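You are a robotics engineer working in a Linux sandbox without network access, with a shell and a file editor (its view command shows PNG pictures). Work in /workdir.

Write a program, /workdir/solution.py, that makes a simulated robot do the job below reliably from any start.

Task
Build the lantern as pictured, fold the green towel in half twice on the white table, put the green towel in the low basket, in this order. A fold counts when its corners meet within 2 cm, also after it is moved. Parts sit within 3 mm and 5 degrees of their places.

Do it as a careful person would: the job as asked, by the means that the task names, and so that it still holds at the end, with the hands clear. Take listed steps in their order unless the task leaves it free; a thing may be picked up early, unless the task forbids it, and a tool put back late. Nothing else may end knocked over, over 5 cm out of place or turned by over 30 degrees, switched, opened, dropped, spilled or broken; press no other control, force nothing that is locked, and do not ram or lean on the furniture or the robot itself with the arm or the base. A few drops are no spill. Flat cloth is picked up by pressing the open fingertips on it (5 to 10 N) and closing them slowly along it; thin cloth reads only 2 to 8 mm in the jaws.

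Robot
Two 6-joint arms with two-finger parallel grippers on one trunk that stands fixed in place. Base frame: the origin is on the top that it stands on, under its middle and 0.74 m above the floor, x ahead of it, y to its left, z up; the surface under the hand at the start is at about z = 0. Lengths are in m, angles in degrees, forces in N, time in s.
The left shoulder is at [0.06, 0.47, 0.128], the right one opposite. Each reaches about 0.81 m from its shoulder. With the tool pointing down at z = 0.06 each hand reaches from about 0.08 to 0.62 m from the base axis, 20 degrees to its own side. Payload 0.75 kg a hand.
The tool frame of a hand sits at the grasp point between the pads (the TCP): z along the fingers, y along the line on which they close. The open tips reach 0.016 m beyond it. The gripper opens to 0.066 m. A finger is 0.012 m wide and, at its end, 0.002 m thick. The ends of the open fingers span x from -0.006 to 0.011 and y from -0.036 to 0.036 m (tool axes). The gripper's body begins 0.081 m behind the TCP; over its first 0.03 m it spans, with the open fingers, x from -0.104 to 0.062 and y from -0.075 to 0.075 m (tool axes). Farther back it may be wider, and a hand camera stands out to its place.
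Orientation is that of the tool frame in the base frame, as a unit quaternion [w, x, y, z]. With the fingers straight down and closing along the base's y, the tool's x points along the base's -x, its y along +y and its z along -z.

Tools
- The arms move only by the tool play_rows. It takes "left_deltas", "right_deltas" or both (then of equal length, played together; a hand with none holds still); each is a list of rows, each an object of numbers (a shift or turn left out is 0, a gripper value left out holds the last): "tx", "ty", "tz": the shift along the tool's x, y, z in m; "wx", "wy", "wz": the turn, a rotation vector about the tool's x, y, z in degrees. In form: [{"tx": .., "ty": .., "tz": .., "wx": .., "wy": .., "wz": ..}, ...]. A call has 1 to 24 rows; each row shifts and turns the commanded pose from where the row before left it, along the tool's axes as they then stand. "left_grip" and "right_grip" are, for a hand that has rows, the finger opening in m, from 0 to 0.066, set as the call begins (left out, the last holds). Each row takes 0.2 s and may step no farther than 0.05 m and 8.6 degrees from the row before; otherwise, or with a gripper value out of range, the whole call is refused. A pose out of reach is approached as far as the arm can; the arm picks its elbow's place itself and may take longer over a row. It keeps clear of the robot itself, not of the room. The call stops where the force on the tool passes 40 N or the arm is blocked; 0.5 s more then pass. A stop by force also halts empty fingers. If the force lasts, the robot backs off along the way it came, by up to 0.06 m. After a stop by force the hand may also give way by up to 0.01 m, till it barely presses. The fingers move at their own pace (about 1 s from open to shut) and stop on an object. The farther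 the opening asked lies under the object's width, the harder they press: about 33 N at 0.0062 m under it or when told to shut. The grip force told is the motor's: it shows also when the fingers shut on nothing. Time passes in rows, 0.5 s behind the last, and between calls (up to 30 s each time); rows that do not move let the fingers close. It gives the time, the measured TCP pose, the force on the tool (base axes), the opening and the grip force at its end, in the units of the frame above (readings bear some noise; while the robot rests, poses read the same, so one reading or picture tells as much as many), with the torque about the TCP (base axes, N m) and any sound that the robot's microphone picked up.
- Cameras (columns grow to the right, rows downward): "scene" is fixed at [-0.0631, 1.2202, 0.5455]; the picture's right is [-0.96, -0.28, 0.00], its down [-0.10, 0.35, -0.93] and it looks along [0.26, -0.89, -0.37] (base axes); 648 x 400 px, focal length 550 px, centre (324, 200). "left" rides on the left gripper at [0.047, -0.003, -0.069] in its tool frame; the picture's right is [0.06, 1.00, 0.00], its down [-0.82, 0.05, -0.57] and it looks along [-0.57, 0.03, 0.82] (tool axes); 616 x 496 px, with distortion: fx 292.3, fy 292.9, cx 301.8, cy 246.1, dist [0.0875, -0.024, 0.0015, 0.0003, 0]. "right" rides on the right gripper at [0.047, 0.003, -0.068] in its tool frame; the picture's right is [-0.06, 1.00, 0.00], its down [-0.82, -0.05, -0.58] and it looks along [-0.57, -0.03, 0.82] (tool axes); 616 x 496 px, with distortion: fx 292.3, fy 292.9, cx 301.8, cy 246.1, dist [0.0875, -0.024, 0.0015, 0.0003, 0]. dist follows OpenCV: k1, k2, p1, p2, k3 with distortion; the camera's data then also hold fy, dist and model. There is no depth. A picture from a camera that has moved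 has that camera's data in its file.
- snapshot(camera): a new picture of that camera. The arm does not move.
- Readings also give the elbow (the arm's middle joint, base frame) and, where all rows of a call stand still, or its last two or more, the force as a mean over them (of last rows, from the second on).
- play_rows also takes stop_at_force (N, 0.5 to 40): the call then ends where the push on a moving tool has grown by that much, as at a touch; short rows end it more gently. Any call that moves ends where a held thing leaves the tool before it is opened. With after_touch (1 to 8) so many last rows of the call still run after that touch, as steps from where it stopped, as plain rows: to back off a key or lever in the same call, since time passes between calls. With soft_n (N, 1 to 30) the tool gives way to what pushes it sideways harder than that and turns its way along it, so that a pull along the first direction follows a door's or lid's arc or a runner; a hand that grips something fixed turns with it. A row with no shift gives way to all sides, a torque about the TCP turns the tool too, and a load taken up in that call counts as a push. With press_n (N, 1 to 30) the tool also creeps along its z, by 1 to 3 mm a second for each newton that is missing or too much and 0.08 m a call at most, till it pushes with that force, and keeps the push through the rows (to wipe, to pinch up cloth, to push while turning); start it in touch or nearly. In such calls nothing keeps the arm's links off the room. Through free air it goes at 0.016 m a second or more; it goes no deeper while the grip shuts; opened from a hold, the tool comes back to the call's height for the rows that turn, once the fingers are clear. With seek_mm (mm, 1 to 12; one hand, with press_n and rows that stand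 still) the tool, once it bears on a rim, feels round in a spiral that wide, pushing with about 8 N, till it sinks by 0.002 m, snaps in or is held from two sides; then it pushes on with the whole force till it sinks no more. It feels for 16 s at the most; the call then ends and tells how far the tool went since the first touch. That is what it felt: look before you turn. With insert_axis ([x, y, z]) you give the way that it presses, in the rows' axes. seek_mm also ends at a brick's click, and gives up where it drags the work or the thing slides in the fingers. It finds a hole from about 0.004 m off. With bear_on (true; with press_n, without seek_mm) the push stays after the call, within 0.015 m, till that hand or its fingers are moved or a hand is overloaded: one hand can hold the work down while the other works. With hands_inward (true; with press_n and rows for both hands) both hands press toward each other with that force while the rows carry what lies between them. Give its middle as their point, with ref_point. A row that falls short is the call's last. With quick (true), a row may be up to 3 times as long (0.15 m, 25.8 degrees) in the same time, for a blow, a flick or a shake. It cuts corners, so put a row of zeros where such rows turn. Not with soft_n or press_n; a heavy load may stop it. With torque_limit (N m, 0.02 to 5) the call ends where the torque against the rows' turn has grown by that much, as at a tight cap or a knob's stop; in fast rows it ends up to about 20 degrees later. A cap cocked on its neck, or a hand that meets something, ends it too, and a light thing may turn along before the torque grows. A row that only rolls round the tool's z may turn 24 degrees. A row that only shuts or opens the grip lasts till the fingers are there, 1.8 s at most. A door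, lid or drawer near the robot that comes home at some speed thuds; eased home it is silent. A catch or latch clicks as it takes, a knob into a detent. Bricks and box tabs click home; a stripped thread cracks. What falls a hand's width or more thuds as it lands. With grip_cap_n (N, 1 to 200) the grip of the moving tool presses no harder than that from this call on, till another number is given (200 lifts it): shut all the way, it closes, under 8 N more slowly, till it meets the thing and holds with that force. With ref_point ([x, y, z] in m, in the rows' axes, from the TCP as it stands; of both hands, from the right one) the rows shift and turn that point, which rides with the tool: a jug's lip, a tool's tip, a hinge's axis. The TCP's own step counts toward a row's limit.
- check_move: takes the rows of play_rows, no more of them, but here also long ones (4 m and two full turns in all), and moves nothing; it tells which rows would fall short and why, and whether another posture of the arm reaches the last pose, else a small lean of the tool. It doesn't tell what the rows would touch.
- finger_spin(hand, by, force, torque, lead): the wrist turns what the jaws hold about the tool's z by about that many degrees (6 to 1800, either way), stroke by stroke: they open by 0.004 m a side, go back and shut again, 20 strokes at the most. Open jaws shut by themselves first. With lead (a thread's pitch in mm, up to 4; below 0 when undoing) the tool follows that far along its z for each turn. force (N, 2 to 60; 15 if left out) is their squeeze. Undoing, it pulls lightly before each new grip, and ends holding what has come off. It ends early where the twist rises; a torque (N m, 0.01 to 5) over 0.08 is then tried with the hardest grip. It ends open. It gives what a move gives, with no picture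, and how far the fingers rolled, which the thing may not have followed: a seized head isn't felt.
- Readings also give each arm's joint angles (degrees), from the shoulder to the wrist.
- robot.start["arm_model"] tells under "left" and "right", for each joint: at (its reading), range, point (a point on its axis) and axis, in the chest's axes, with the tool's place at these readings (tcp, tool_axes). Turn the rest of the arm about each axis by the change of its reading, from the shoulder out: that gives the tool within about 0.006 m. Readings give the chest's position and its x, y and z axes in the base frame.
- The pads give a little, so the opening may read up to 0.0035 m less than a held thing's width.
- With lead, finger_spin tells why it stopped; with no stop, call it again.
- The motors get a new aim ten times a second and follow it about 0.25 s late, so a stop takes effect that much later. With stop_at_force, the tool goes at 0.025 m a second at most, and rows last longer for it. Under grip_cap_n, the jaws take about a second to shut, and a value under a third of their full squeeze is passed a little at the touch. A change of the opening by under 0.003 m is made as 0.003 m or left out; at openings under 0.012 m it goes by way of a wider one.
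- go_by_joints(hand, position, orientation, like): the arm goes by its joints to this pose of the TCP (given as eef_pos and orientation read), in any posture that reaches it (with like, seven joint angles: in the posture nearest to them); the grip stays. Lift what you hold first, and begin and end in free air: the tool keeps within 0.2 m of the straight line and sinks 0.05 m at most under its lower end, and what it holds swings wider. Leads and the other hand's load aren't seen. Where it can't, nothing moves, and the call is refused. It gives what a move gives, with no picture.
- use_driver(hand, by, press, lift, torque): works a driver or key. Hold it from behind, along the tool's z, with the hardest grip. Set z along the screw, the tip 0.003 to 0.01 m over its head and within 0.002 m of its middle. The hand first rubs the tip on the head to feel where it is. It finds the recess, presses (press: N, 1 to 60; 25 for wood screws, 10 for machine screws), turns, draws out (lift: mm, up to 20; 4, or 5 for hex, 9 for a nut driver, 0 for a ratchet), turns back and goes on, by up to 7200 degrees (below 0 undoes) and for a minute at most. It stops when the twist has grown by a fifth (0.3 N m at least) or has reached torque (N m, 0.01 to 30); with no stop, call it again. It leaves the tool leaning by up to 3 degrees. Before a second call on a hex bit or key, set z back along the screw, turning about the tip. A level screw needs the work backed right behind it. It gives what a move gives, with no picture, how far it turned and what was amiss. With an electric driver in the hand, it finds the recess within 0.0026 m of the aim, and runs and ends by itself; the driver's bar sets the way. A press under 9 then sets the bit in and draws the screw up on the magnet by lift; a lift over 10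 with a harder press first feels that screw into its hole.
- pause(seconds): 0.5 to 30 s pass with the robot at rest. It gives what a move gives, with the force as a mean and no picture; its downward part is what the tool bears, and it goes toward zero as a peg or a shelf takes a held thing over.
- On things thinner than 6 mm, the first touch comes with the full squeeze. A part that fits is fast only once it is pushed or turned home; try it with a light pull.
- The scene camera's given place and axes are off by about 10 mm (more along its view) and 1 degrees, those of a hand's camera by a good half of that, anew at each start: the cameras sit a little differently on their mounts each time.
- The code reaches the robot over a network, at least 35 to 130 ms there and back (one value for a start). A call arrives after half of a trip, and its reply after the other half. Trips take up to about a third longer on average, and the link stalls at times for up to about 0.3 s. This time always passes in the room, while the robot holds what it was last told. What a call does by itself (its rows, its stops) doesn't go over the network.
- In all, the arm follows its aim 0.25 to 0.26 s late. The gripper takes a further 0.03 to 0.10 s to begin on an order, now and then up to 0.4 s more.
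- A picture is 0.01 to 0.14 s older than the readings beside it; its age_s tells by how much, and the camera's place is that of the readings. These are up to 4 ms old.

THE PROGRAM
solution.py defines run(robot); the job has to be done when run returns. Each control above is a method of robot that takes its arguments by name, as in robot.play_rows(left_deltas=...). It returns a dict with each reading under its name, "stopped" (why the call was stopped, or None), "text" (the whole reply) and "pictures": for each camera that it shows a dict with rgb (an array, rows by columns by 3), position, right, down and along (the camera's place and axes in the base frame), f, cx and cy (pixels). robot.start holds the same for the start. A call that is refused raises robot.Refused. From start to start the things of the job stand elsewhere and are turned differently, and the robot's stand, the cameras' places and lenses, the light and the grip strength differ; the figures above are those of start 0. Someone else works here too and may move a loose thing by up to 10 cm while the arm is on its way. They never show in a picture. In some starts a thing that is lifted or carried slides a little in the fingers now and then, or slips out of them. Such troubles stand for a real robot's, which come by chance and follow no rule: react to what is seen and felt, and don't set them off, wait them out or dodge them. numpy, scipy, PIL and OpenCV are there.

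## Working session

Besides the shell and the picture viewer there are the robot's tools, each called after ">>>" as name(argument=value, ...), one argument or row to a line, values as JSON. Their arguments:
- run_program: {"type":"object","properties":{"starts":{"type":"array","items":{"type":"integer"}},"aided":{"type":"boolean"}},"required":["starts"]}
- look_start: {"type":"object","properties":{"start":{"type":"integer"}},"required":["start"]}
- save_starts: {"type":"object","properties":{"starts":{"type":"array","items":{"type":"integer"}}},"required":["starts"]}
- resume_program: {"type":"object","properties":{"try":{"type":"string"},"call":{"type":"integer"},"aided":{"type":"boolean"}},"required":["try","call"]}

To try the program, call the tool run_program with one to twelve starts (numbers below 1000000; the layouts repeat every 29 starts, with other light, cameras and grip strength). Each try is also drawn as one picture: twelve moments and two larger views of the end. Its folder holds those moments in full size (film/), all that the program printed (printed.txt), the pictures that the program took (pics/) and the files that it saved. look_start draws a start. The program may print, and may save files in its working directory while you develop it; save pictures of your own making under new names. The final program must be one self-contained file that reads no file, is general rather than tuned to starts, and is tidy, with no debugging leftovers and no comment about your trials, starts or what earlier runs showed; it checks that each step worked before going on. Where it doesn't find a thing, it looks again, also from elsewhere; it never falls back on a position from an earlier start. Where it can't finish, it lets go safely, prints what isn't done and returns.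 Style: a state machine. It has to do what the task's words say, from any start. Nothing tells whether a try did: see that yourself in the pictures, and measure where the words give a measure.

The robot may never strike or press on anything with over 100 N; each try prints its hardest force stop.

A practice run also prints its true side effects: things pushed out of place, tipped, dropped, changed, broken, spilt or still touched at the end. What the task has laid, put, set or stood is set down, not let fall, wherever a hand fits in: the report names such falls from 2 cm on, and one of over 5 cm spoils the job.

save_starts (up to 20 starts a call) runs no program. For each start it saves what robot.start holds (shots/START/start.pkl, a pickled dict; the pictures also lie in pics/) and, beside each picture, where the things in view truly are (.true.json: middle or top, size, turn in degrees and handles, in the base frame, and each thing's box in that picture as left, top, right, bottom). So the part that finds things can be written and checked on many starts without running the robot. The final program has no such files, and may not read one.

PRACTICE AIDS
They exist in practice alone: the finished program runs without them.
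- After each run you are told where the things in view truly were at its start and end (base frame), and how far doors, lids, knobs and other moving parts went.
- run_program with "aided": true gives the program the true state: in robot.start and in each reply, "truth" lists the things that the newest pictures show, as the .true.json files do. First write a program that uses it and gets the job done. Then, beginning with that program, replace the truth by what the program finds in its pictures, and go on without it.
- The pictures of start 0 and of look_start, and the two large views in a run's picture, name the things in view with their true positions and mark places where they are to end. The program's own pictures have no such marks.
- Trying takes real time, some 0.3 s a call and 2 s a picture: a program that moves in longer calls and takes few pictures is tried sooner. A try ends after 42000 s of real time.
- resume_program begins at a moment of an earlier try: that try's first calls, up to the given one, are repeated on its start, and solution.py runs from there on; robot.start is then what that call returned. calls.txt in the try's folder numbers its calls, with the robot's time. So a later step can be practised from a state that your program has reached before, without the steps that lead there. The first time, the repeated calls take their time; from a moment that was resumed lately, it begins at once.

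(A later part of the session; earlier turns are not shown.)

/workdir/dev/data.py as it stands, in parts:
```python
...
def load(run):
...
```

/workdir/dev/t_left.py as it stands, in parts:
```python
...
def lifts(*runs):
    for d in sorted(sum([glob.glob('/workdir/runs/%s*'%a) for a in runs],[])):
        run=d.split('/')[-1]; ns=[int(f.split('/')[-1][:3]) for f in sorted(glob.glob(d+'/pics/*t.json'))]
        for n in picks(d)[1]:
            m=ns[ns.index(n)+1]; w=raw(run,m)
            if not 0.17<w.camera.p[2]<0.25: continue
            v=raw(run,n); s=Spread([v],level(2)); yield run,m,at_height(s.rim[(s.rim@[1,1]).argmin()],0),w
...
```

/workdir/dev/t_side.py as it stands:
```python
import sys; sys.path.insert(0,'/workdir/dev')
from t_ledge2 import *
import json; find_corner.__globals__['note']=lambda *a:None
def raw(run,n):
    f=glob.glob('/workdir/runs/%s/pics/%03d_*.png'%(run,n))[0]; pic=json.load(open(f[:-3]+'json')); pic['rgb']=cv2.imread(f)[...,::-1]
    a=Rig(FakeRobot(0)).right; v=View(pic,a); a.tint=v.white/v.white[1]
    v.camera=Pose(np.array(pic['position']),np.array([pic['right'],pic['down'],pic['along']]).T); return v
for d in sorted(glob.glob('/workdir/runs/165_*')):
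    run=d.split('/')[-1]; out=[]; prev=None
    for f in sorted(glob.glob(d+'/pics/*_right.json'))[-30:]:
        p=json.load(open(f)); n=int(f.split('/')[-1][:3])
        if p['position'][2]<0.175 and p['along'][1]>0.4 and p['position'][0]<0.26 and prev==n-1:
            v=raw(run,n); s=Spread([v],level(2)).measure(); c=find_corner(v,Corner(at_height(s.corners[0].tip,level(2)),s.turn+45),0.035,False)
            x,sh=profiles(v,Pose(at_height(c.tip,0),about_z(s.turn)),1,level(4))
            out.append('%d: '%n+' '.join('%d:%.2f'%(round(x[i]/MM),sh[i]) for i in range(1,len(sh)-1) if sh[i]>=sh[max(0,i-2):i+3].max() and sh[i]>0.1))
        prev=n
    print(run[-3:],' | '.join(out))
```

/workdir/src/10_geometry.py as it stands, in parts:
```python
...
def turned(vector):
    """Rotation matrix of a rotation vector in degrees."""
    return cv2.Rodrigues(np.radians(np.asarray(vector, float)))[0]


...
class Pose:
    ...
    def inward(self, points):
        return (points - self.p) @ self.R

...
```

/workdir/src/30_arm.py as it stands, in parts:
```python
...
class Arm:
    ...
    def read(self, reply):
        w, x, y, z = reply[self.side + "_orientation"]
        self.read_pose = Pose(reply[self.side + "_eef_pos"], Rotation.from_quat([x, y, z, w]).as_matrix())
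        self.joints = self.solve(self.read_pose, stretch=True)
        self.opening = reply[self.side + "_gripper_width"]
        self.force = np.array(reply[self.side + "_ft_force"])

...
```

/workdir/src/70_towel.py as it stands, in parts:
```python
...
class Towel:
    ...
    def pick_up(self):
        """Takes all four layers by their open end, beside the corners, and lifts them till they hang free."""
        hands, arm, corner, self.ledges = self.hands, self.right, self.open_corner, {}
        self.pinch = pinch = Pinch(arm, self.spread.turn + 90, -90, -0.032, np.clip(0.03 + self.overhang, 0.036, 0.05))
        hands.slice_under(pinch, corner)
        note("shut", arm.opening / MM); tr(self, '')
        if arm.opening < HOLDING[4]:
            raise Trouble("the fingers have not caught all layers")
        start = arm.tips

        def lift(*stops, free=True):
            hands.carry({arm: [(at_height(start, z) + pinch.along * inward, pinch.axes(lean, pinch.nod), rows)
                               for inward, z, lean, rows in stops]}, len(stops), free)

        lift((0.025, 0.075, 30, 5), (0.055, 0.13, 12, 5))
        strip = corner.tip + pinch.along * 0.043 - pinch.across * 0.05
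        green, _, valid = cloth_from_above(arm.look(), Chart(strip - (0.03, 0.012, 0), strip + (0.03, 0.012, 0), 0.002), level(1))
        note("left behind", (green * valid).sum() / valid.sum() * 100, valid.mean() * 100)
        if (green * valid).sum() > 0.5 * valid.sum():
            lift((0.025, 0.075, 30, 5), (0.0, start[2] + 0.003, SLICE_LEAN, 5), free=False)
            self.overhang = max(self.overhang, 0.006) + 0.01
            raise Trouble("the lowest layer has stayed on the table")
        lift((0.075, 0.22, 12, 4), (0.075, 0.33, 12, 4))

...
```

```bash
cd /workdir && cat src/60_cloth.py; cat dev/hooks.py dev/note.py; cat dev/meas.py; ls dev
```

```text
# ---------------------------------------------------------------- finding the towel and the basket

LAYER = 0.005                              # what each layer of the towel adds to its height


def level(layers):
    """Height of the uppermost of so many layers."""
    return layers * LAYER - 0.002


def cloth_from_above(view, chart, z):
    """On a chart: how much each place looks like the towel, its brightness, and where the view shows it."""
    light, valid = view.from_above(chart, z)
    light = light * view.white / view.white[1] / view.arm.tint + 0.002
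    green = np.log(light[..., 1] / light[..., 0]) + 0.5 * np.log(light[..., 1] / light[..., 2])
    return np.float32(np.clip((green - 0.15) / 0.25, 0, 1)), np.float32(np.log(light[..., 1] + 0.01)), np.float32(valid)


def slid(image, cells):
    """The image as it is so many cells farther on."""
    return cv2.warpAffine(image, np.float32([[1, 0, -cells[1]], [0, 1, -cells[0]]]), image.shape[::-1])


def line_mean(image, along, start, end):
    """The mean of an image along a line from each of its cells."""
    half = int(max(abs(start), abs(end))) + 1
    kernel = np.zeros((2 * half + 1, 2 * half + 1), np.float32)
    np.add.at(kernel, tuple(np.int32(np.round(half + np.outer(along[:2], np.linspace(start, end, 200))))), 1 / 200)
    return cv2.filter2D(image, -1, kernel, borderType=cv2.BORDER_CONSTANT)


class Corner:
    """A corner of the cloth, with the heading from its tip into the cloth."""

    def __init__(self, tip, inward):
        self.tip, self.inward = np.array(tip, float), inward

    def inset(self, depth):
        return self.tip + direction(self.inward) * depth


def find_corner(view, guess, slack, uppermost=True):
    """The corner near a guess: that of the uppermost layer, whose edges cast thin shadows, or that of the outline."""
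    step, side_length = MM, 0.06
    chart = Chart(guess.tip - slack - side_length - 0.02, guess.tip + slack + side_length + 0.02, step)
    green, bright, valid = cloth_from_above(view, chart, guess.tip[2])
    scores, headings = [], []
    for side in (1, -1):
        angles, rays = guess.inward + side * 45 + np.arange(-24, 25, 3), []
        for angle in angles:
            along, out = direction(angle), direction(angle + side * 90) * MM / step
            greens, brights = (line_mean(image, along, -0.004 / step, 0.004 / step) for image in (green, bright))
            inside, outside = slid(greens, -2.5 * out), slid(greens, 2.5 * out)
            edge = inside - outside
            if uppermost:
                shadow = slid(brights, 2 * out)
                depth = np.minimum(slid(brights, -2 * out), slid(brights, 11 * out) + 0.02) - shadow
                edge = 0.6 * edge + inside * outside * depth / (np.abs(depth) + 0.08)
            shown = np.float32(slid(valid, -6 * out) + slid(valid, 11 * out) > 1.99)
            total, count = (line_mean(np.float32(image), along, 0.003 / step, side_length / step) for image in (edge * shown, shown))
            rays.append(total / (count + 0.15) * 1.15 - 0.003 * abs(angle - angles.mean()))
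        scores.append(np.max(rays, axis=0))
        headings.append(angles[np.argmax(rays, axis=0)])
    away = np.linalg.norm(chart.points(guess.tip[2]) - guess.tip, axis=2) / slack
    merit = np.where((away < 1) & (valid > 0), scores[0] + scores[1] + 0.5 * np.minimum(*scores) - 0.15 * away, -1)
    cell = np.unravel_index(merit.argmax(), merit.shape)
    score = min(scores[0][cell], scores[1][cell])
    note("corner", chart.place(cell) / MM, headings[0][cell], headings[1][cell], "%.2f %.2f" % (scores[0][cell], scores[1][cell]))
    if merit[cell] < 0 or score < 0.38:
        return None
    return Corner(at_height(chart.place(cell), guess.tip[2]), (headings[0][cell] + headings[1][cell]) / 2)


def ledge_width(view, frame, side, z):
    """How far the uppermost layer ends short of the outline on one side of a corner, by the innermost shadow of an edge."""
    chart = Chart(frame.p - 0.09, frame.p + 0.09, MM)
    green, bright, _ = cloth_from_above(view, chart, z)
    inward, beside, shadows = np.arange(-0.008, 0.045, MM), np.arange(0.012, 0.06, MM), []
    for skew in range(-12, 13, 3):
        lines = frame.outward(direction(0) * inward[:, None, None] + direction(skew + 90 * side) * beside[:, None])
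        greens, brights = (chart.lookup(image, lines).mean(1) for image in (green, bright))
        shadows.append((brights[5:] - brights[1:-4]) * (greens[:-5] > 0.8))
    shadow = np.max(shadows, axis=0)
    edges = [i for i in np.flatnonzero(shadow > max(0.2, 0.55 * shadow.max())) if shadow[i] == shadow[max(i - 4, 0):i + 5].max()]
    return inward[3 + edges[-1]] if edges else 0.0


class Spread:
    """The towel's outline in some views, and the four-sided figure that it fills or would fill if it lay open."""

    def __init__(self, views, z):
        self.chart = chart = Chart((0.0, -0.62), (0.72, 0.62), 0.002)
        seen, green = np.zeros((2, *chart.shape))
        for view in views:
            cloth, _, valid = cloth_from_above(view, chart, z)
            weight = valid * (view.camera.p[2] / np.sum((chart.points() - view.camera.p) ** 2, axis=2)) ** 2
            seen, green = seen + weight, green + weight * cloth
        mask = cv2.morphologyEx(np.uint8(green > 0.5 * seen), cv2.MORPH_OPEN, disc(2))
        _, labels, stats, _ = cv2.connectedComponentsWithStats(mask)
        areas = np.r_[0, stats[1:, cv2.CC_STAT_AREA]] * chart.step ** 2
        self.mask, self.area, self.z = np.uint8(labels == areas.argmax()), areas.max(), z
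        cells = max(cv2.findContours(self.mask, cv2.RETR_EXTERNAL, cv2.CHAIN_APPROX_NONE)[0], key=len)[:, 0, ::-1]
        self.rim = chart.place(cells)
        self.unseen = self.rim[cv2.erode(np.uint8(seen > 0), disc(3))[tuple(cells.T)] == 0]

    def measure(self):
        """Finds the corners, the middle, the heading of the sides that run away from the robot, and the size."""
        self.corners = self.four_sides(self.z)
        for corner in self.corners:
            outermost = self.rim[(self.rim @ direction(corner.inward)[:2]).argmin()]
            if self.flap(corner) is None and length(outermost - corner.tip[:2]) < 0.035:
                corner.tip = at_height(outermost, self.z) - direction(corner.inward) * 0.003
        a, b, c, d = (at_height(corner.tip, 0) for corner in self.corners)
        self.middle, self.turn = (a + b + c + d) / 4, heading(b + c - a - d + np.cross(c + d - a - b, UP))
        self.depth, self.width = length(b + c - a - d) / 2, length(c + d - a - b) / 2
        return self

    def leading_spot(self, way, margin):
        """The place on the towel that lies foremost when it slides this way, a margin inside its rim."""
        inside = cv2.distanceTransform(self.mask, cv2.DIST_L2, 5) * self.chart.step
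        spots = self.middle + unit(way) * np.arange(0, 0.3, 0.005)[:, None]
        return spots[np.flatnonzero(np.r_[True, self.chart.lookup(inside, spots)[1:] >= margin]).max()]

    def four_sides(self, z):
        """The corners in turn: near right, far right, far left, near left."""
        tangents = np.roll(self.rim, -6, 0) - np.roll(self.rim, 6, 0)
        facing = np.degrees(np.arctan2(tangents[:, 1], tangents[:, 0])) - 90
        turn = max(range(-44, 46), key=lambda t: np.exp(-(((facing - t + 45) % 90 - 45) / 8) ** 2).sum() * (1 - abs(t) / 200))
        sides = []
        for nominal in turn + np.array([180, 270, 0, 90]):
            lines = []
            for angle in nominal + np.arange(-18, 19):
                normal = direction(angle)[:2]
                offsets = self.rim[np.abs(wrapped(facing - angle)) < 25] @ normal
                support = (np.abs(offsets - offsets[:, None]) < 0.003).sum(1)
                lines += [(support.max(), angle, offsets[support == support.max()].mean())] if len(offsets) else []
            if not lines:
                raise Trouble("the towel's outline has no four sides")
            sides.append(max(lines)[1:])
        return [Corner(at_height(np.linalg.solve([direction(a)[:2], direction(b)[:2]], [s, t]), z), a + wrapped(b - a) / 2 + 180)
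                for (a, s), (b, t) in zip(sides, sides[1:] + sides[:1])]

    def flap(self, corner):
        """Where a corner should lie that has been turned over onto the towel; None if it lies out flat."""
        nearest = self.rim[np.linalg.norm(self.rim - corner.tip[:2], axis=1).argmin()]
        if length(nearest - corner.tip[:2]) < 0.025:
            return None
        crease = self.rim[np.linalg.norm(self.rim - nearest, axis=1) < 0.7 * length(nearest - corner.tip[:2])]
        normal = at_height(np.linalg.svd(crease - crease.mean(0), full_matrices=False)[2][1], 0)
        depth = (at_height(crease.mean(0), 0) - corner.tip) @ normal
        tip = corner.tip + normal * 2 * depth
        return Corner(at_height(tip, level(2)), 2 * heading(normal) + 180 - corner.inward)


class Basket:
    """The low wire basket: the middle of its floor and the heading of its long sides."""

    LENGTH, WIDTH, HEIGHT = 0.368, 0.188, 0.068    # of its rim
    FLOOR = 0.005

    def __init__(self, middle, turn):
        self.frame, self.middle, self.turn = Pose(middle, about_z(turn)), middle, turn

    def clearance(self, points):
        beyond = np.abs(self.frame.inward(points)) - [self.LENGTH / 2, self.WIDTH / 2, self.HEIGHT]
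        return np.where(beyond.max(1) > 0, np.linalg.norm(np.maximum(beyond, 0), axis=1), beyond.max(1)).min()

    def overstep(self, points):
        """How far beyond its walls those of the points lie that are lower than its rim."""
        beyond = np.abs(self.frame.inward(points)) - [self.LENGTH / 2, self.WIDTH / 2, self.HEIGHT]
        return beyond[beyond[:, 2] < 0.003, :2].max()


def find_basket(views, near, sides_needed, turns=np.arange(-90, 90, 1.5)):
    """The basket near a place, by the dark wire of its rim; None unless so many of its sides show."""
    chart = Chart(near - 0.42, near + 0.42, 0.003)
    wire, seen = np.zeros((2, *chart.shape), np.float32)
    for view in views:
        light, valid = view.from_above(chart, Basket.HEIGHT)
        bright = np.log(light[..., 1] + 0.02)
        valid = cv2.erode(np.uint8(valid & ~(cv2.morphologyEx(np.uint8(is_green(light)), cv2.MORPH_OPEN, disc(3)) > 0)), disc(2))
        wire += valid * np.clip(cv2.morphologyEx(bright, cv2.MORPH_BLACKHAT, disc(3)), 0, 1.2) * np.clip(1.5 - 5 * light[..., 1], 0, 1)
        seen += valid
    shown = np.float32(seen > 0)
    wire = blurred(wire / np.maximum(seen, 1), 0.6)
    best = (0.0, None, None)
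    for turn in turns:
        sides = []
        for angle, long, apart in ((turn, Basket.LENGTH, Basket.WIDTH), (turn + 90, Basket.WIDTH, Basket.LENGTH)):
            half, out = (long / 2 - 0.015) / chart.step, direction(angle + 90) / chart.step
            total, count = (line_mean(image, direction(angle), -half, half) for image in (wire, shown))
            line = total / (count + 0.1)
            sides += [slid(line, out * way * apart / 2) - 0.5 * slid(line, out * way * (apart / 2 + 0.009)) for way in (1, -1)]
        merit = np.mean(sides, axis=0) + np.sort(sides, axis=0)[-sides_needed]
        if merit.max() > best[0]:
            cell = np.unravel_index(merit.argmax(), merit.shape)
            best = (merit.max(), Basket(at_height(chart.place(cell), 0), turn), sorted(side[cell] for side in sides))
    note("basket", best[1] and best[1].middle / MM, best[1] and best[1].turn, np.array(best[2] or [0]) * 100)
    return best[1] if best[1] and best[2][-sides_needed] > 0.3 else None

import io
class Counted:
    def __init__(s,r,n): s.r=r; s.n=n; s.start=r.start; s.Refused=r.Refused
    def __getattr__(s,k):
        f=getattr(s.r,k)
        def g(**kw):
            s.n+=1; out=f(**kw)
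            if out.get('stopped'): note('STOPPED',s.n,out['stopped'])
            return out
        return g
class Pick(pickle.Pickler):
    def persistent_id(s,o):
        if isinstance(o,Counted): return ('robot',)
        if isinstance(o,Shape): return ('shape',o.name)
        if isinstance(o,View): return ('none',)
        if isinstance(o,type) and globals().get(o.__name__) is o: return ('class',o.__name__)
class Unpick(pickle.Unpickler):
    def persistent_load(s,p):
        return {'robot':lambda:s.robot,'shape':lambda:globals()[p[1].upper()],'none':lambda:None,'class':lambda:globals()[p[1]]}[p[0]]()
LAST=[]; BAIL=2; MEND=False; RESUME=None; UNTIL=None; PATCH=lambda job:None
def tr(job,tag):
    if not job.rig.robot.start.get('truth'): return
    r=job.rig.robot.r.snapshot(camera='scene'); job.rig.robot.n+=1
    t=[x for x in r.get('truth') or [] if x['name']=='green towel']
    if not t: return
    t=t[0]; c=np.array(t['own_corners']); LAST[:]=[c]; f=lambda c:' '.join('%d,%d,%d'%tuple(np.round(p*1e3)) for p in c)
    note('TRUTH',f(c),'| rel',' '.join('%d,%d'%tuple(np.round((p-c[2])[:2]*1e3)) for p in c[[0,1,3]]),'| out',f(np.array(t['corners'])),'top %d open %.2f'%(t['top_z']*1e3,t['lies_open']))
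def tints(job,run):
    import glob
    fs=sorted(glob.glob('/workdir/runs/%s*/v0*.pkl'%run))[:30]; ds=[pickle.load(open(f,'rb')) for f in fs]
    for a in (job.rig.left,job.rig.right):
        vs=[View(d['pic'],a) for d in [d for d in ds if d['side']==a.side][:10]]; a.tint=np.median([v.white/v.white[1] for v in vs],axis=0)
def run(robot):
    if RESUME:
        import glob
        u=Unpick(open(glob.glob('/workdir/runs/%s*/ck%03d.pkl'%RESUME)[0],'rb')); u.robot=robot=Counted(robot,RESUME[1]); job=u.load()
    else:
        robot=Counted(robot,0); job=Job(robot)
    job.attempts=getattr(job,'attempts',0); job.good_folds=getattr(job,'good_folds',job.towel.folds if job.towel else 0); job.in_basket=False; PATCH(job); t0=time.time()
    while job.state and job.state!=UNTIL:
        Pick(open('ck%03d.pkl'%robot.n,'wb')).dump(job); note('==',job.state,'call',robot.n,'real',int(time.time()-t0))
        st=job.state; job.step()
        if job.towel and (job.setbacks>=BAIL or job.state=='open_fold' and not MEND) or job.setbacks>=BAIL+3: break
        if st in ('open_flap','slide_towel','fold_once','fold_twice','pick_up_towel','lay_in_basket','let_go','open_fold','even_end','even_side','even_in_basket') : tr(job,st)
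    Pick(open('ck%03d.pkl'%robot.n,'wb')).dump(job); note('== end',job.state,'call',robot.n,'real',int(time.time()-t0))
def resume_from(table):
    global RESUME
    RESUME=table[START]
R76={130:('076_start130',351),131:('076_start131',298),132:('076_start132',313),133:('076_start133',326),134:('076_start134',380),136:('076_start136',431),137:('076_start137',323)}
Lantern.tilt=np.eye(3); Lantern.part_lost=False; Lantern.stood_at=None

import time, pickle, os
np.set_printoptions(precision=1,suppress=True,linewidth=200)
START=int(os.getcwd().split('start')[-1]) if 'start' in os.getcwd() else -1
LOG=[]
def note(*a):
    print(*['[%.2f %.2f]'%(x.match,x.extent) if isinstance(x,Sighting) else '%.1f'%x if isinstance(x,float) else x for x in a],file=open('notes.txt','a'))
_look=Arm.look
def look(self):
    r=self.rig.robot.snapshot(camera=self.side); p=r['pictures'][self.side]
    LOG.append(dict(side=self.side,pic=p,joints=self.joints,opening=self.opening,errors=self.errors.copy(),mount=(self.mount.p,self.mount.R),truth=r.get('truth')))
    pickle.dump(LOG[-1],open('v%03d.pkl'%(len(LOG)-1),'wb')); note('#',len(LOG)-1)
    return View(p,self)
Arm.look=look
import sys,numpy as np,ast
for l in sys.stdin:
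    if not l.strip(): continue
    n,c=l.split(None,1); c=np.array(ast.literal_eval(c))*1e3
    d=lambda k:max(np.linalg.norm((a-b)[:k]) for a in c for b in c)
    e=c-c[0]
    print(n,'xy %.1f  3d %.1f  from mean xy %.1f'%(d(2),d(3),np.linalg.norm((c-c.mean(0))[:,:2],axis=1).max()),'p',-e[1:,0].round(),'l',-e[1:,1].round(),'z',c[:,2])
70_orderA.py
90_orderA.py
all.sh
base0.py
bs.py
cal1.py
cal2.py
cal3.py
cal4.py
cal5.py
cal6.py
carry.py
cloth_lib.py
common.py
crops.py
cy.py
cyc.py
cyc2.py
cyc3.py
cyc4.py
cyc5.py
cyc6.py
cyc7.py
data.py
e1.py
e10.py
e2.py
e3.py
e4.py
e5.py
e6.py
e7.py
e8.py
e9.py
exp_band.py
exp_cloth1.py
exp_cloth2.py
exp_cloth3.py
exp_cloth4.py
exp_cloth5.py
exp_cloth6.py
exp_cloth7.py
exp_cloth8.py
exp_fine.py
exp_fric.py
exp_l1.py
exp_step.py
exp_tv.py
f1.py
f2.py
f2a.py
f2all.py
f2stat.py
flaps.py
flapx.py
from031.py
gm.py
hooks.py
hs.py
kin0.py
left_behind.py
lib.py
lt.py
m.sh
meas.py
montage.py
mosaic.py
moved.py
n.sh
note.py
old_60.py
old_70.py
p_band.py
p_ly.py
p_s2.py
p_s3.py
pm.py
pp.sh
r068.py
relay.py
sc.py
sc1.py
scs.py
show.py
side.py
st.py
t.sh
t_basket.py
t_cal.py
t_cal2.py
t_chart.py
t_cloth.py
t_col.py
t_cup.py
t_lay.py
t_lean.py
t_ledge.py
t_ledge2.py
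t_ledge3.py
t_left.py
t_ly.py
t_p2.py
t_parts.py
t_pick.py
t_rims.py
t_roll.py
t_side.py
t_survey.py
t_sweep.py
t_tea.py
t_tea2.py
t_weave.py
t_zoom.py
tails.py
tb.py
truth.py
tt.py
tug.py
tugb.py
tw.py
unused.py
v.py
vc.py
vis0.py
vv.py
vz.py
x.py
x1.py
xb.py
```

```bash
cd /workdir && ls runs | tail -80 | tr '\n' ' '; ls runs/167_start326 | head; ls runs/167_start326/pics | tail -30 | tr '\n' ' '; tail -5 runs/167_start326/calls.txt | cut -c1-400; cat dev/t_pick.py dev/t_left.py dev/crops.py dev/tb.py; df -h /workdir | tail -1
```

```text
151_start269 151_start270 151_start271 151_start272 151_start273 151_start274 151_start275 151_start276 151_start277 152_start275 153_start271 154_start278 154_start279 154_start280 154_start281 154_start282 154_start283 154_start284 154_start285 154_start286 154_start287 154_start288 154_start289 155_start283 155_start286 155_start290 155_start291 155_start292 155_start293 155_start294 155_start295 155_start296 155_start297 155_start298 155_start299 156_start290 157_start298 158_start295 159_start293 160_start299 161_start298 162_start295 163_start298 164_start297 165_start300 165_start301 165_start302 165_start303 165_start304 165_start305 165_start306 165_start307 165_start308 165_start309 165_start310 165_start311 166_start312 166_start313 166_start314 166_start315 166_start316 166_start317 166_start318 166_start319 166_start320 166_start321 166_start322 166_start323 167_start324 167_start325 167_start326 167_start327 167_start328 167_start329 167_start330 167_start331 167_start332 167_start333 167_start340 167_start352 calls.txt
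film
film.png
pics
printed.txt
solution.py
741_right.json 741_right.png 743_right.json 743_right.png 745_right.json 745_right.png 747_right.json 747_right.png 748_right.json 748_right.png 750_right.json 750_right.png 751_right.json 751_right.png 753_right.json 753_right.png 768_right.json 768_right.png 771_right.json 771_right.png 778_right.json 778_right.png 780_right.json 780_right.png 782_right.json 782_right.png 784_right.json 784_right.png 785_right.json 785_right.png 727 1129.4 s snapshot
728 1129.8 s snapshot
729 1131.3 s play_rows
730 1136.1 s play_rows
731 1137.1 s play_rows
# the towel's state before each pick-up, from the pictures of tidy runs
src=open('/workdir/dev/t_side.py').read().split('for d in sorted')[0]; exec(src)
def picks(d):
    fs=sorted(glob.glob(d+'/pics/*t.json')); ns=[int(f.split('/')[-1][:3]) for f in fs]; seq=''; out=[]
    first=max(i for i,f in enumerate(fs) if 'left' in f and json.load(open(f))['position'][2]<0.2)
    for i in range(first+1,len(fs)-1):
        p=json.load(open(fs[i])); n=ns[i]; acts=ns[i+1]>n+8
        if p['position'][2]>0.29 and acts: seq+='s'
        elif p['position'][2]<0.175 and p['along'][1]>-0.4 and acts:
            if ns[i-1]==n-1: seq+='E' if p['along'][0]>0.45 else 'S'
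            else: seq+='P%d '%n; out.append(n)
    return seq,out
if __name__=='__main__':
    for d in sorted(sum([glob.glob('/workdir/runs/%s_*'%a) for a in sys.argv[1:]],[])): print(d[-3:],picks(d)[0],end='| ')
exec(open('/workdir/dev/t_pick.py').read().split("if __name__")[0])
def lifts(*runs):
    for d in sorted(sum([glob.glob('/workdir/runs/%s*'%a) for a in runs],[])):
        run=d.split('/')[-1]; ns=[int(f.split('/')[-1][:3]) for f in sorted(glob.glob(d+'/pics/*t.json'))]
        for n in picks(d)[1]:
            m=ns[ns.index(n)+1]; w=raw(run,m)
            if not 0.17<w.camera.p[2]<0.25: continue
            v=raw(run,n); s=Spread([v],level(2)); yield run,m,at_height(s.rim[(s.rim@[1,1]).argmin()],0),w
if __name__=='__main__':
    ims=[]
    for run,m,tip,w in lifts('165','166','167','155_start298'):
        strip=tip+[0.05,0.043,0]; g,_,val=cloth_from_above(w,Chart(strip-(0.03,0.012,0),strip+(0.03,0.012,0),0.002),level(1)); print(run[-3:],m,'%.2f'%((g*val).sum()/val.sum()),end=' | ')
        if (run[-3:],m) in (('352',414),('329',430),('326',602)) or run[-3:]=='298' and m<620 or run[-3:] in('324','330'):
            im=cv2.imread(glob.glob('/workdir/runs/%s/pics/%03d_*.png'%(run,m))[0]); P=w.camera.inward(strip+np.array([[-.03,-.012,0],[.03,-.012,0],[.03,.012,0],[-.03,.012,0]]))
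            cv2.polylines(im,[np.int32(P[:,:2]/P[:,2:]*w.focal+w.centre)],True,(0,0,255),2); im=cv2.resize(cv2.rotate(im,cv2.ROTATE_180),None,fx=0.6,fy=0.6,interpolation=cv2.INTER_AREA); cv2.putText(im,'%s %d'%(run[-3:],m),(4,16),0,0.55,(0,255,255),1); ims.append(im)
    ims+=[ims[0]*0]*(-len(ims)%3); cv2.imwrite('/workdir/out/m.png',np.vstack([np.hstack(ims[i:i+3]) for i in range(0,len(ims),3)]))
# crops.py cols run:n[+k] ... : crops round the towel in pictures of any run
import sys,glob,cv2,numpy as np
ims=[]
for a in sys.argv[2:]:
    run,n=a.split(':'); n,k=(n.split('+')+['0'])[:2]; fs=sorted(glob.glob('/workdir/runs/%s/pics/*.png'%run.replace('_','_start')))
    f=fs[[int(x.split('/')[-1][:3]) for x in fs].index(int(n))+int(k)]
    im=cv2.rotate(cv2.imread(f),cv2.ROTATE_180); im=np.uint8(np.clip(im*(225/np.percentile(im,95)),0,255))[150:470,170:470].copy()
    cv2.putText(im,run[-3:]+' '+f.split('/')[-1][:3],(4,16),0,0.55,(0,255,255),1); ims.append(im)
cols=int(sys.argv[1]); ims+=[ims[0]*0]*(-len(ims)%cols); cv2.imwrite('/workdir/out/m.png',np.vstack([np.hstack(ims[i:i+cols]) for i in range(0,len(ims),cols)]))
# corner offsets from the second fold on
import sys,glob,re,numpy as np
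for d in sorted(sum([glob.glob('/workdir/runs/%s*'%a) for a in sys.argv[1:]],[])):
    out=[]; tag=''; st=''; last=None; two=False
    for l in list(open(d+'/notes.txt'))+['== end']:
        l=re.sub(' +',' ',l).replace('[ ','[').replace(' ]',']').strip()
        if l.startswith('=='):
            if last is not None and st!='pick_up_towel' and np.ptp(last[:,:2],axis=0).max()<80:
                c=last; e=c-c[0]; e=np.c_[-e[:,0],-e[:,1]] if c[0,1]<-300 else np.c_[-e[:,1],e[:,0]]
                if not (st.startswith('even') and 'F' not in tag): out.append('%s%s p%d,%d,%d l%d,%d,%d M%d'%({'fold_twice':'F2','slide_towel':'sl','lay_in_basket':'\n      BASKET'}.get(st,'SIDE' if st=='even_side' else 'tug' if st.startswith('even') else st),tag,*e[1:,0],*e[1:,1],max(np.linalg.norm((a-b)[:2]) for a in c for b in c)))
                else: out.append(tag.replace('L','S') if st=='even_side' else tag)
            elif '!' in tag or st=='pick_up_towel': out.append(st[:4]+tag)
            st=l.split()[1]; last=None; tag=''
        elif l.startswith('TRUTH'): last=np.array([list(map(int,p.split(','))) for p in l.split()[1:5]])
        elif l.startswith('ledge'): tag+=' L%.0f'%float(l.split()[1])
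        elif l.startswith('shut') and st in('pick_up_towel',): tag+=' w'+l.split()[1]
        elif l.startswith('tips'): f=re.findall(r'\[(.*?)\]',l); tag+=' F%.0f'%float(f[1].split()[2])+(' r%.0f'%-float(l.split()[-1]) if st=='even_in_basket' else '')
        elif l.startswith('TROUBLE'): tag+=' !'+l[8:50]
    print(d[-3:],' |'.join(out))
/dev/vda        252G   24G   58G  29% /
```

```bash
cd /workdir && python3 dev/t_left.py
```

```text
298 606 1.00 | 298 717 1.00 | 300 615 0.00 | 301 410 0.00 | 302 492 0.15 | 303 431 0.00 | 304 464 0.00 | 305 467 0.00 | 306 479 0.00 | 307 420 0.00 | 308 532 0.00 | 309 450 0.00 | 310 449 0.00 | 311 458 0.00 | 312 586 0.00 | 313 415 0.00 | 314 499 0.00 | 315 462 0.00 | 316 472 0.00 | 317 456 0.00 | 318 433 0.00 | 319 489 0.12 | 320 557 0.00 | 321 466 0.00 | 322 436 0.03 | 323 549 0.01 | 324 435 0.00 | 325 470 0.00 | 326 602 0.93 | 326 731 0.46 | 326 768 0.00 | 327 611 0.00 | 328 433 0.00 | 329 430 0.91 | 329 473 0.99 | 329 539 0.00 | 330 411 0.00 | 331 455 0.00 | 332 517 0.03 | 333 527 0.00 | 340 451 0.03 | 352 414 0.65 | 352 449 1.00 | 352 501 0.93 | 352 537 0.58 | 
```

View /workdir/out/m.png

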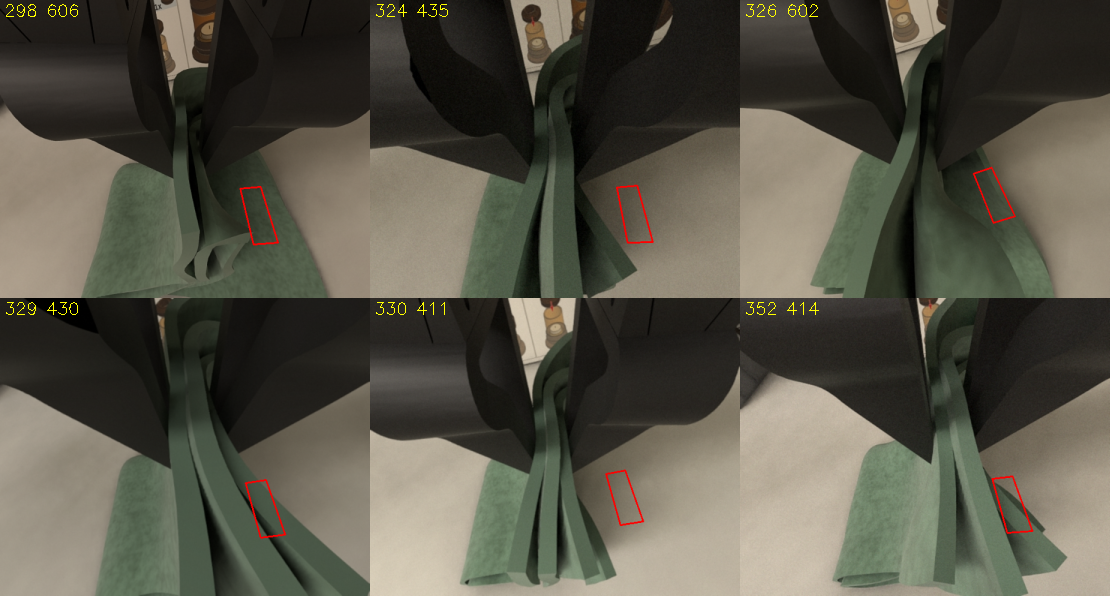

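```bash
cd /workdir && cat > dev/t_left2.py <<'EOF'
exec(open('/workdir/dev/t_left.py').read().split("if __name__=='__main__':\n    ims")[0])
ims=[]
for run,m,tip,w in lifts('167_start329','167_start352','167_start326'):
    strip=tip+[0.05,0.043,0]
    im=cv2.imread(glob.glob('/workdir/runs/%s/pics/%03d_*.png'%(run,m))[0])
    tips=tip+[0.032,0.04+0.055,0.13]
    for (dy,dl,col) in ((0,0,(0,0,255)),(0.015,18,(255,0,0)),(0.015,8,(0,255,255))):
        R=turned(np.array([1.,0,0])*dl)
        cam=Pose(tips+[0,dy,0]+R@(w.camera.p-tips),R@w.camera.R)
        P=cam.inward(strip+np.array([[-.03,-.012,0],[.03,-.012,0],[.03,.012,0],[-.03,.012,0]]))
        cv2.polylines(im,[np.int32(P[:,:2]/P[:,2:]*w.focal+w.centre)],True,col,2)
    im=cv2.resize(cv2.rotate(im,cv2.ROTATE_180),None,fx=0.45,fy=0.45,interpolation=cv2.INTER_AREA); cv2.putText(im,'%s %d'%(run[-3:],m),(4,16),0,0.55,(0,255,255),1); ims.append(im)
ims+=[ims[0]*0]*(-len(ims)%4); cv2.imwrite('/workdir/out/m.png',np.vstack([np.hstack(ims[i:i+4]) for i in range(0,len(ims),4)]))
EOF
python3 dev/t_left2.py
```

```text
(no output)
```

View /workdir/out/m.png

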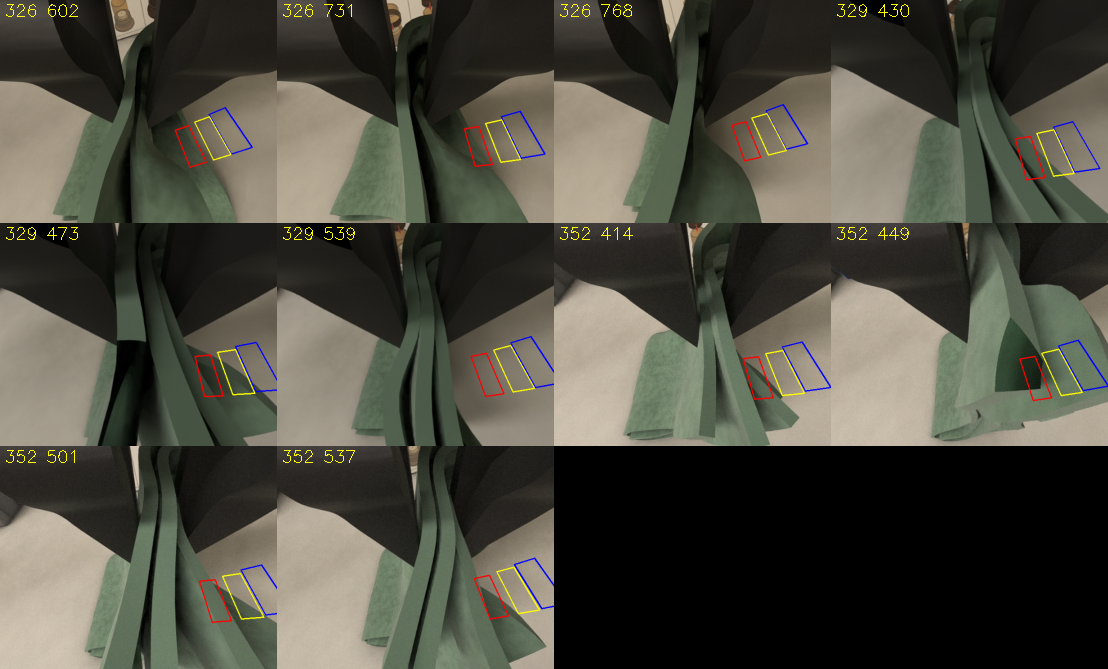

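```bash
cd /workdir && python3 - <<'EOF'
s=open('src/70_towel.py').read()
s=s.replace("lift((0.025, 0.075, 30, 5), (0.055, 0.13, 12, 5))","lift((0.025, 0.075, 30, 5), (0.068, 0.13, 24, 5))")
s=s.replace("> 0.5 * valid.sum():","> 0.65 * valid.sum():")
open('src/70_towel.py','w').write(s)
EOF
cat dev/t_side.py | head -20
cat > dev/t_hold.py <<'EOF'
# the hold of the second fold, and the corner as inspected after it
exec(open('/workdir/dev/t_side.py').read().split('for d in sorted')[0])
def holds(d):
    fs=sorted(glob.glob(d+'/pics/*t.json')); ns=[int(f.split('/')[-1][:3]) for f in fs]
    last=max(i for i,f in enumerate(fs) if 'left' in f and json.load(open(f))['position'][2]<0.2)
    for i in range(last-1,0,-1):
        p=json.load(open(fs[i]))
        if 'left' in fs[i] and ns[i]-ns[i-1]>8 and p['position'][2]>0.25 and json.load(open(fs[i-1]))['position'][2]<0.2: return ns[i-1],ns[i],ns[last]
if __name__=='__main__':
    ims=[]
    for a in sys.argv[2:]:
        d=glob.glob('/workdir/runs/%s'%a.replace('_','_start'))[0]; e,h,c=holds(d)
        for n,box in ((h,np.s_[60:496,130:480]),):
            im=cv2.rotate(cv2.imread(d+'/pics/%03d_left.png'%n),cv2.ROTATE_180); im=np.uint8(np.clip(im*(235/np.percentile(im,95)),0,255))[box]
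            im=cv2.resize(im,None,fx=0.75,fy=0.75,interpolation=cv2.INTER_AREA); cv2.putText(im,'%s %d'%(a[-3:],n),(4,16),0,0.55,(0,255,255),1); ims.append(im)
    cols=int(sys.argv[1]); ims+=[ims[0]*0]*(-len(ims)%cols); cv2.imwrite('/workdir/out/m.png',np.vstack([np.hstack(ims[i:i+cols]) for i in range(0,len(ims),cols)]))
EOF
python3 dev/t_hold.py 6 167_326 167_332 167_340 165_311 166_323 155_297 167_324 167_325 167_328 167_330 167_333 167_329 167_327 167_331 167_352 166_313 166_314 166_315
```

```text
import sys; sys.path.insert(0,'/workdir/dev')
from t_ledge2 import *
import json; find_corner.__globals__['note']=lambda *a:None
def raw(run,n):
    f=glob.glob('/workdir/runs/%s/pics/%03d_*.png'%(run,n))[0]; pic=json.load(open(f[:-3]+'json')); pic['rgb']=cv2.imread(f)[...,::-1]
    a=Rig(FakeRobot(0)).right; v=View(pic,a); a.tint=v.white/v.white[1]
    v.camera=Pose(np.array(pic['position']),np.array([pic['right'],pic['down'],pic['along']]).T); return v
for d in sorted(glob.glob('/workdir/runs/165_*')):
    run=d.split('/')[-1]; out=[]; prev=None
    for f in sorted(glob.glob(d+'/pics/*_right.json'))[-30:]:
        p=json.load(open(f)); n=int(f.split('/')[-1][:3])
        if p['position'][2]<0.175 and p['along'][1]>0.4 and p['position'][0]<0.26 and prev==n-1:
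            v=raw(run,n); s=Spread([v],level(2)).measure(); c=find_corner(v,Corner(at_height(s.corners[0].tip,level(2)),s.turn+45),0.035,False)
            x,sh=profiles(v,Pose(at_height(c.tip,0),about_z(s.turn)),1,level(4))
            out.append('%d: '%n+' '.join('%d:%.2f'%(round(x[i]/MM),sh[i]) for i in range(1,len(sh)-1) if sh[i]>=sh[max(0,i-2):i+3].max() and sh[i]>0.1))
        prev=n
    print(run[-3:],' | '.join(out))Traceback (most recent call last):
  File "/workdir/dev/t_hold.py", line 12, in <module>
    d=glob.glob('/workdir/runs/%s'%a.replace('_','_start'))[0]; e,h,c=holds(d)
                                                                ^^^^^
TypeError: cannot unpack non-iterable NoneType object
```

View /workdir/out/m.png

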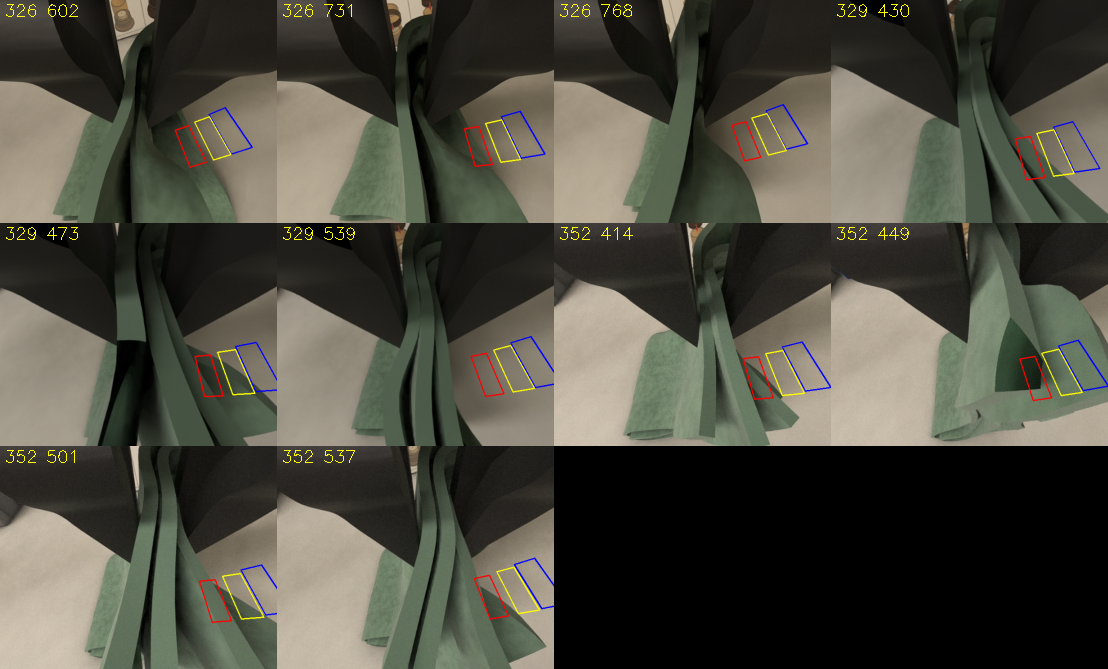

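```bash
cd /workdir && python3 - <<'EOF'
import glob,json
for f in sorted(glob.glob('runs/167_start324/pics/*t.json'))[-34:]:
    p=json.load(open(f)); print(f.split('/')[-1][:5],[round(x*1e3) for x in p['position']],end='; ')
EOF
```

```text
318_l [338, 361, 199]; 324_l [277, 179, 323]; 327_r [194, -139, 323]; 331_r [126, -195, 164]; 333_l [120, 399, 165]; 336_l [167, 342, 166]; 351_l [205, 129, 304]; 356_l [218, 188, 322]; 359_r [186, -119, 324]; 363_l [60, -101, 166]; 368_r [163, -139, 159]; 369_r [163, -139, 159]; 384_r [164, -139, 159]; 385_r [164, -139, 160]; 387_r [176, -166, 161]; 388_r [177, -166, 161]; 404_l [234, 79, 321]; 406_l [225, 184, 318]; 409_r [168, -182, 322]; 412_r [179, -124, 161]; 413_r [179, -124, 161]; 415_r [190, -136, 159]; 416_r [190, -136, 159]; 418_r [179, -124, 161]; 435_r [198, -31, 214]; 438_r [362, -185, 411]; 440_r [442, -256, 410]; 442_r [284, -254, 414]; 449_r [204, -398, 320]; 452_r [336, -385, 321]; 454_r [250, -263, 160]; 455_r [250, -263, 160]; 469_r [250, -265, 157]; 470_r [251, -265, 158]; 
```

```bash
cd /workdir && sed -i "s/and p\['position'\]\[2\]>0.25 and/and p['position'][2]>0.2 and/" dev/t_hold.py && python3 - <<'EOF'
import glob,json
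for f in sorted(glob.glob('/workdir/runs/167_start326/pics/*t.json'))[-90:-30]:
    p=json.load(open(f)); print(f.split('/')[-1][:5],round(p['position'][2]*1e3),end='; ')
EOF
python3 dev/t_hold.py 6 167_326 167_332 167_340 165_311 166_323 155_297 167_324 167_325 167_328 167_330 167_333 167_329 167_327 167_331 167_352 166_313 166_314 166_315
```

```text
357_l 312; 359_r 170; 371_l 168; 384_r 202; 385_l 198; 391_l 312; 395_r 325; 398_l 310; 400_r 173; 402_l 160; 405_l 162; 420_l 289; 425_l 310; 428_r 327; 430_r 326; 435_l 197; 451_r 325; 453_r 326; 456_r 168; 457_r 168; 472_r 165; 473_r 165; 490_r 166; 491_r 166; 493_r 159; 494_r 159; 509_r 325; 511_r 326; 513_r 169; 514_r 169; 516_r 159; 517_r 159; 520_r 167; 538_r 324; 540_r 326; 542_r 325; 545_r 325; 547_r 325; 549_r 167; 550_r 167; 565_r 165; 566_r 166; 581_r 165; 582_r 165; 585_r 159; 586_r 159; 588_r 170; 602_r 220; 607_r 323; 609_r 326; 612_r 325; 614_r 323; 616_r 324; 630_r 329; 632_r 326; 634_r 167; 635_r 167; 650_r 166; 651_r 166; 667_r 165; Traceback (most recent call last):
  File "/workdir/dev/t_hold.py", line 12, in <module>
    d=glob.glob('/workdir/runs/%s'%a.replace('_','_start'))[0]; e,h,c=holds(d)
                                                                ^^^^^
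TypeError: cannot unpack non-iterable NoneType object
```

```bash
cd /workdir && sed -i "s/if 'left' in f and json.load(open(f))\['position'\]\[2\]<0.2)/if 'left' in f and json.load(open(f))['position'][2]<0.22)/" dev/t_hold.py && python3 - <<'EOF'
import sys; sys.argv=['x']
src=open('/workdir/dev/t_hold.py').read().split("if __name__")[0]; exec(src)
for d in sorted(glob.glob('/workdir/runs/16[567]*')+glob.glob('/workdir/runs/155*')): print(d[-3:],holds(d),end=' ')
EOF
```

```text
283 (366, 382, 395) 286 (347, 361, 374) 290 (417, 432, 447) 291 (412, 428, 441) 292 (402, 418, 433) 293 (367, 384, 397) 294 (332, 347, 360) 295 (347, 362, 375) 296 (359, 374, 387) 297 (344, 360, 373) 298 (402, 416, 431) 299 (425, 441, 454) 300 (483, 498, 507) 301 (337, 351, 364) 302 (366, 380, 395) 303 (362, 376, 391) 304 (397, 411, 424) 305 (381, 397, 409) 306 (363, 378, 393) 307 (329, 345, 358) 308 (465, 480, 493) 309 (384, 401, 411) 310 (340, 356, 371) 311 (364, 381, 394) 312 (452, 468, 481) 313 (336, 350, 363) 314 (366, 382, 395) 315 (355, 370, 385) 316 (338, 354, 367) 317 (385, 400, 413) 318 (365, 380, 393) 319 (405, 421, 434) 320 (417, 432, 445) 321 (399, 413, 426) 322 (367, 383, 396) 323 (366, 380, 393) 324 (336, 351, 363) 325 (332, 347, 362) 326 (405, 420, 435) 327 (461, 475, 484) 328 (338, 351, 364) 329 (349, 364, 373) 330 (322, 338, 353) 331 (383, 399, 414) 332 (359, 375, 388) 333 (397, 414, 426) 340 (361, 377, 391) 352 (347, 361, 374) 
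```

```bash
cd /workdir && python3 dev/t_hold.py 6 167_326 167_332 167_340 165_311 166_323 155_297 167_324 167_325 167_328 167_330 167_333 167_329 167_327 167_331 167_352 155_298 155_290 166_315
```

```text
(no output)
```

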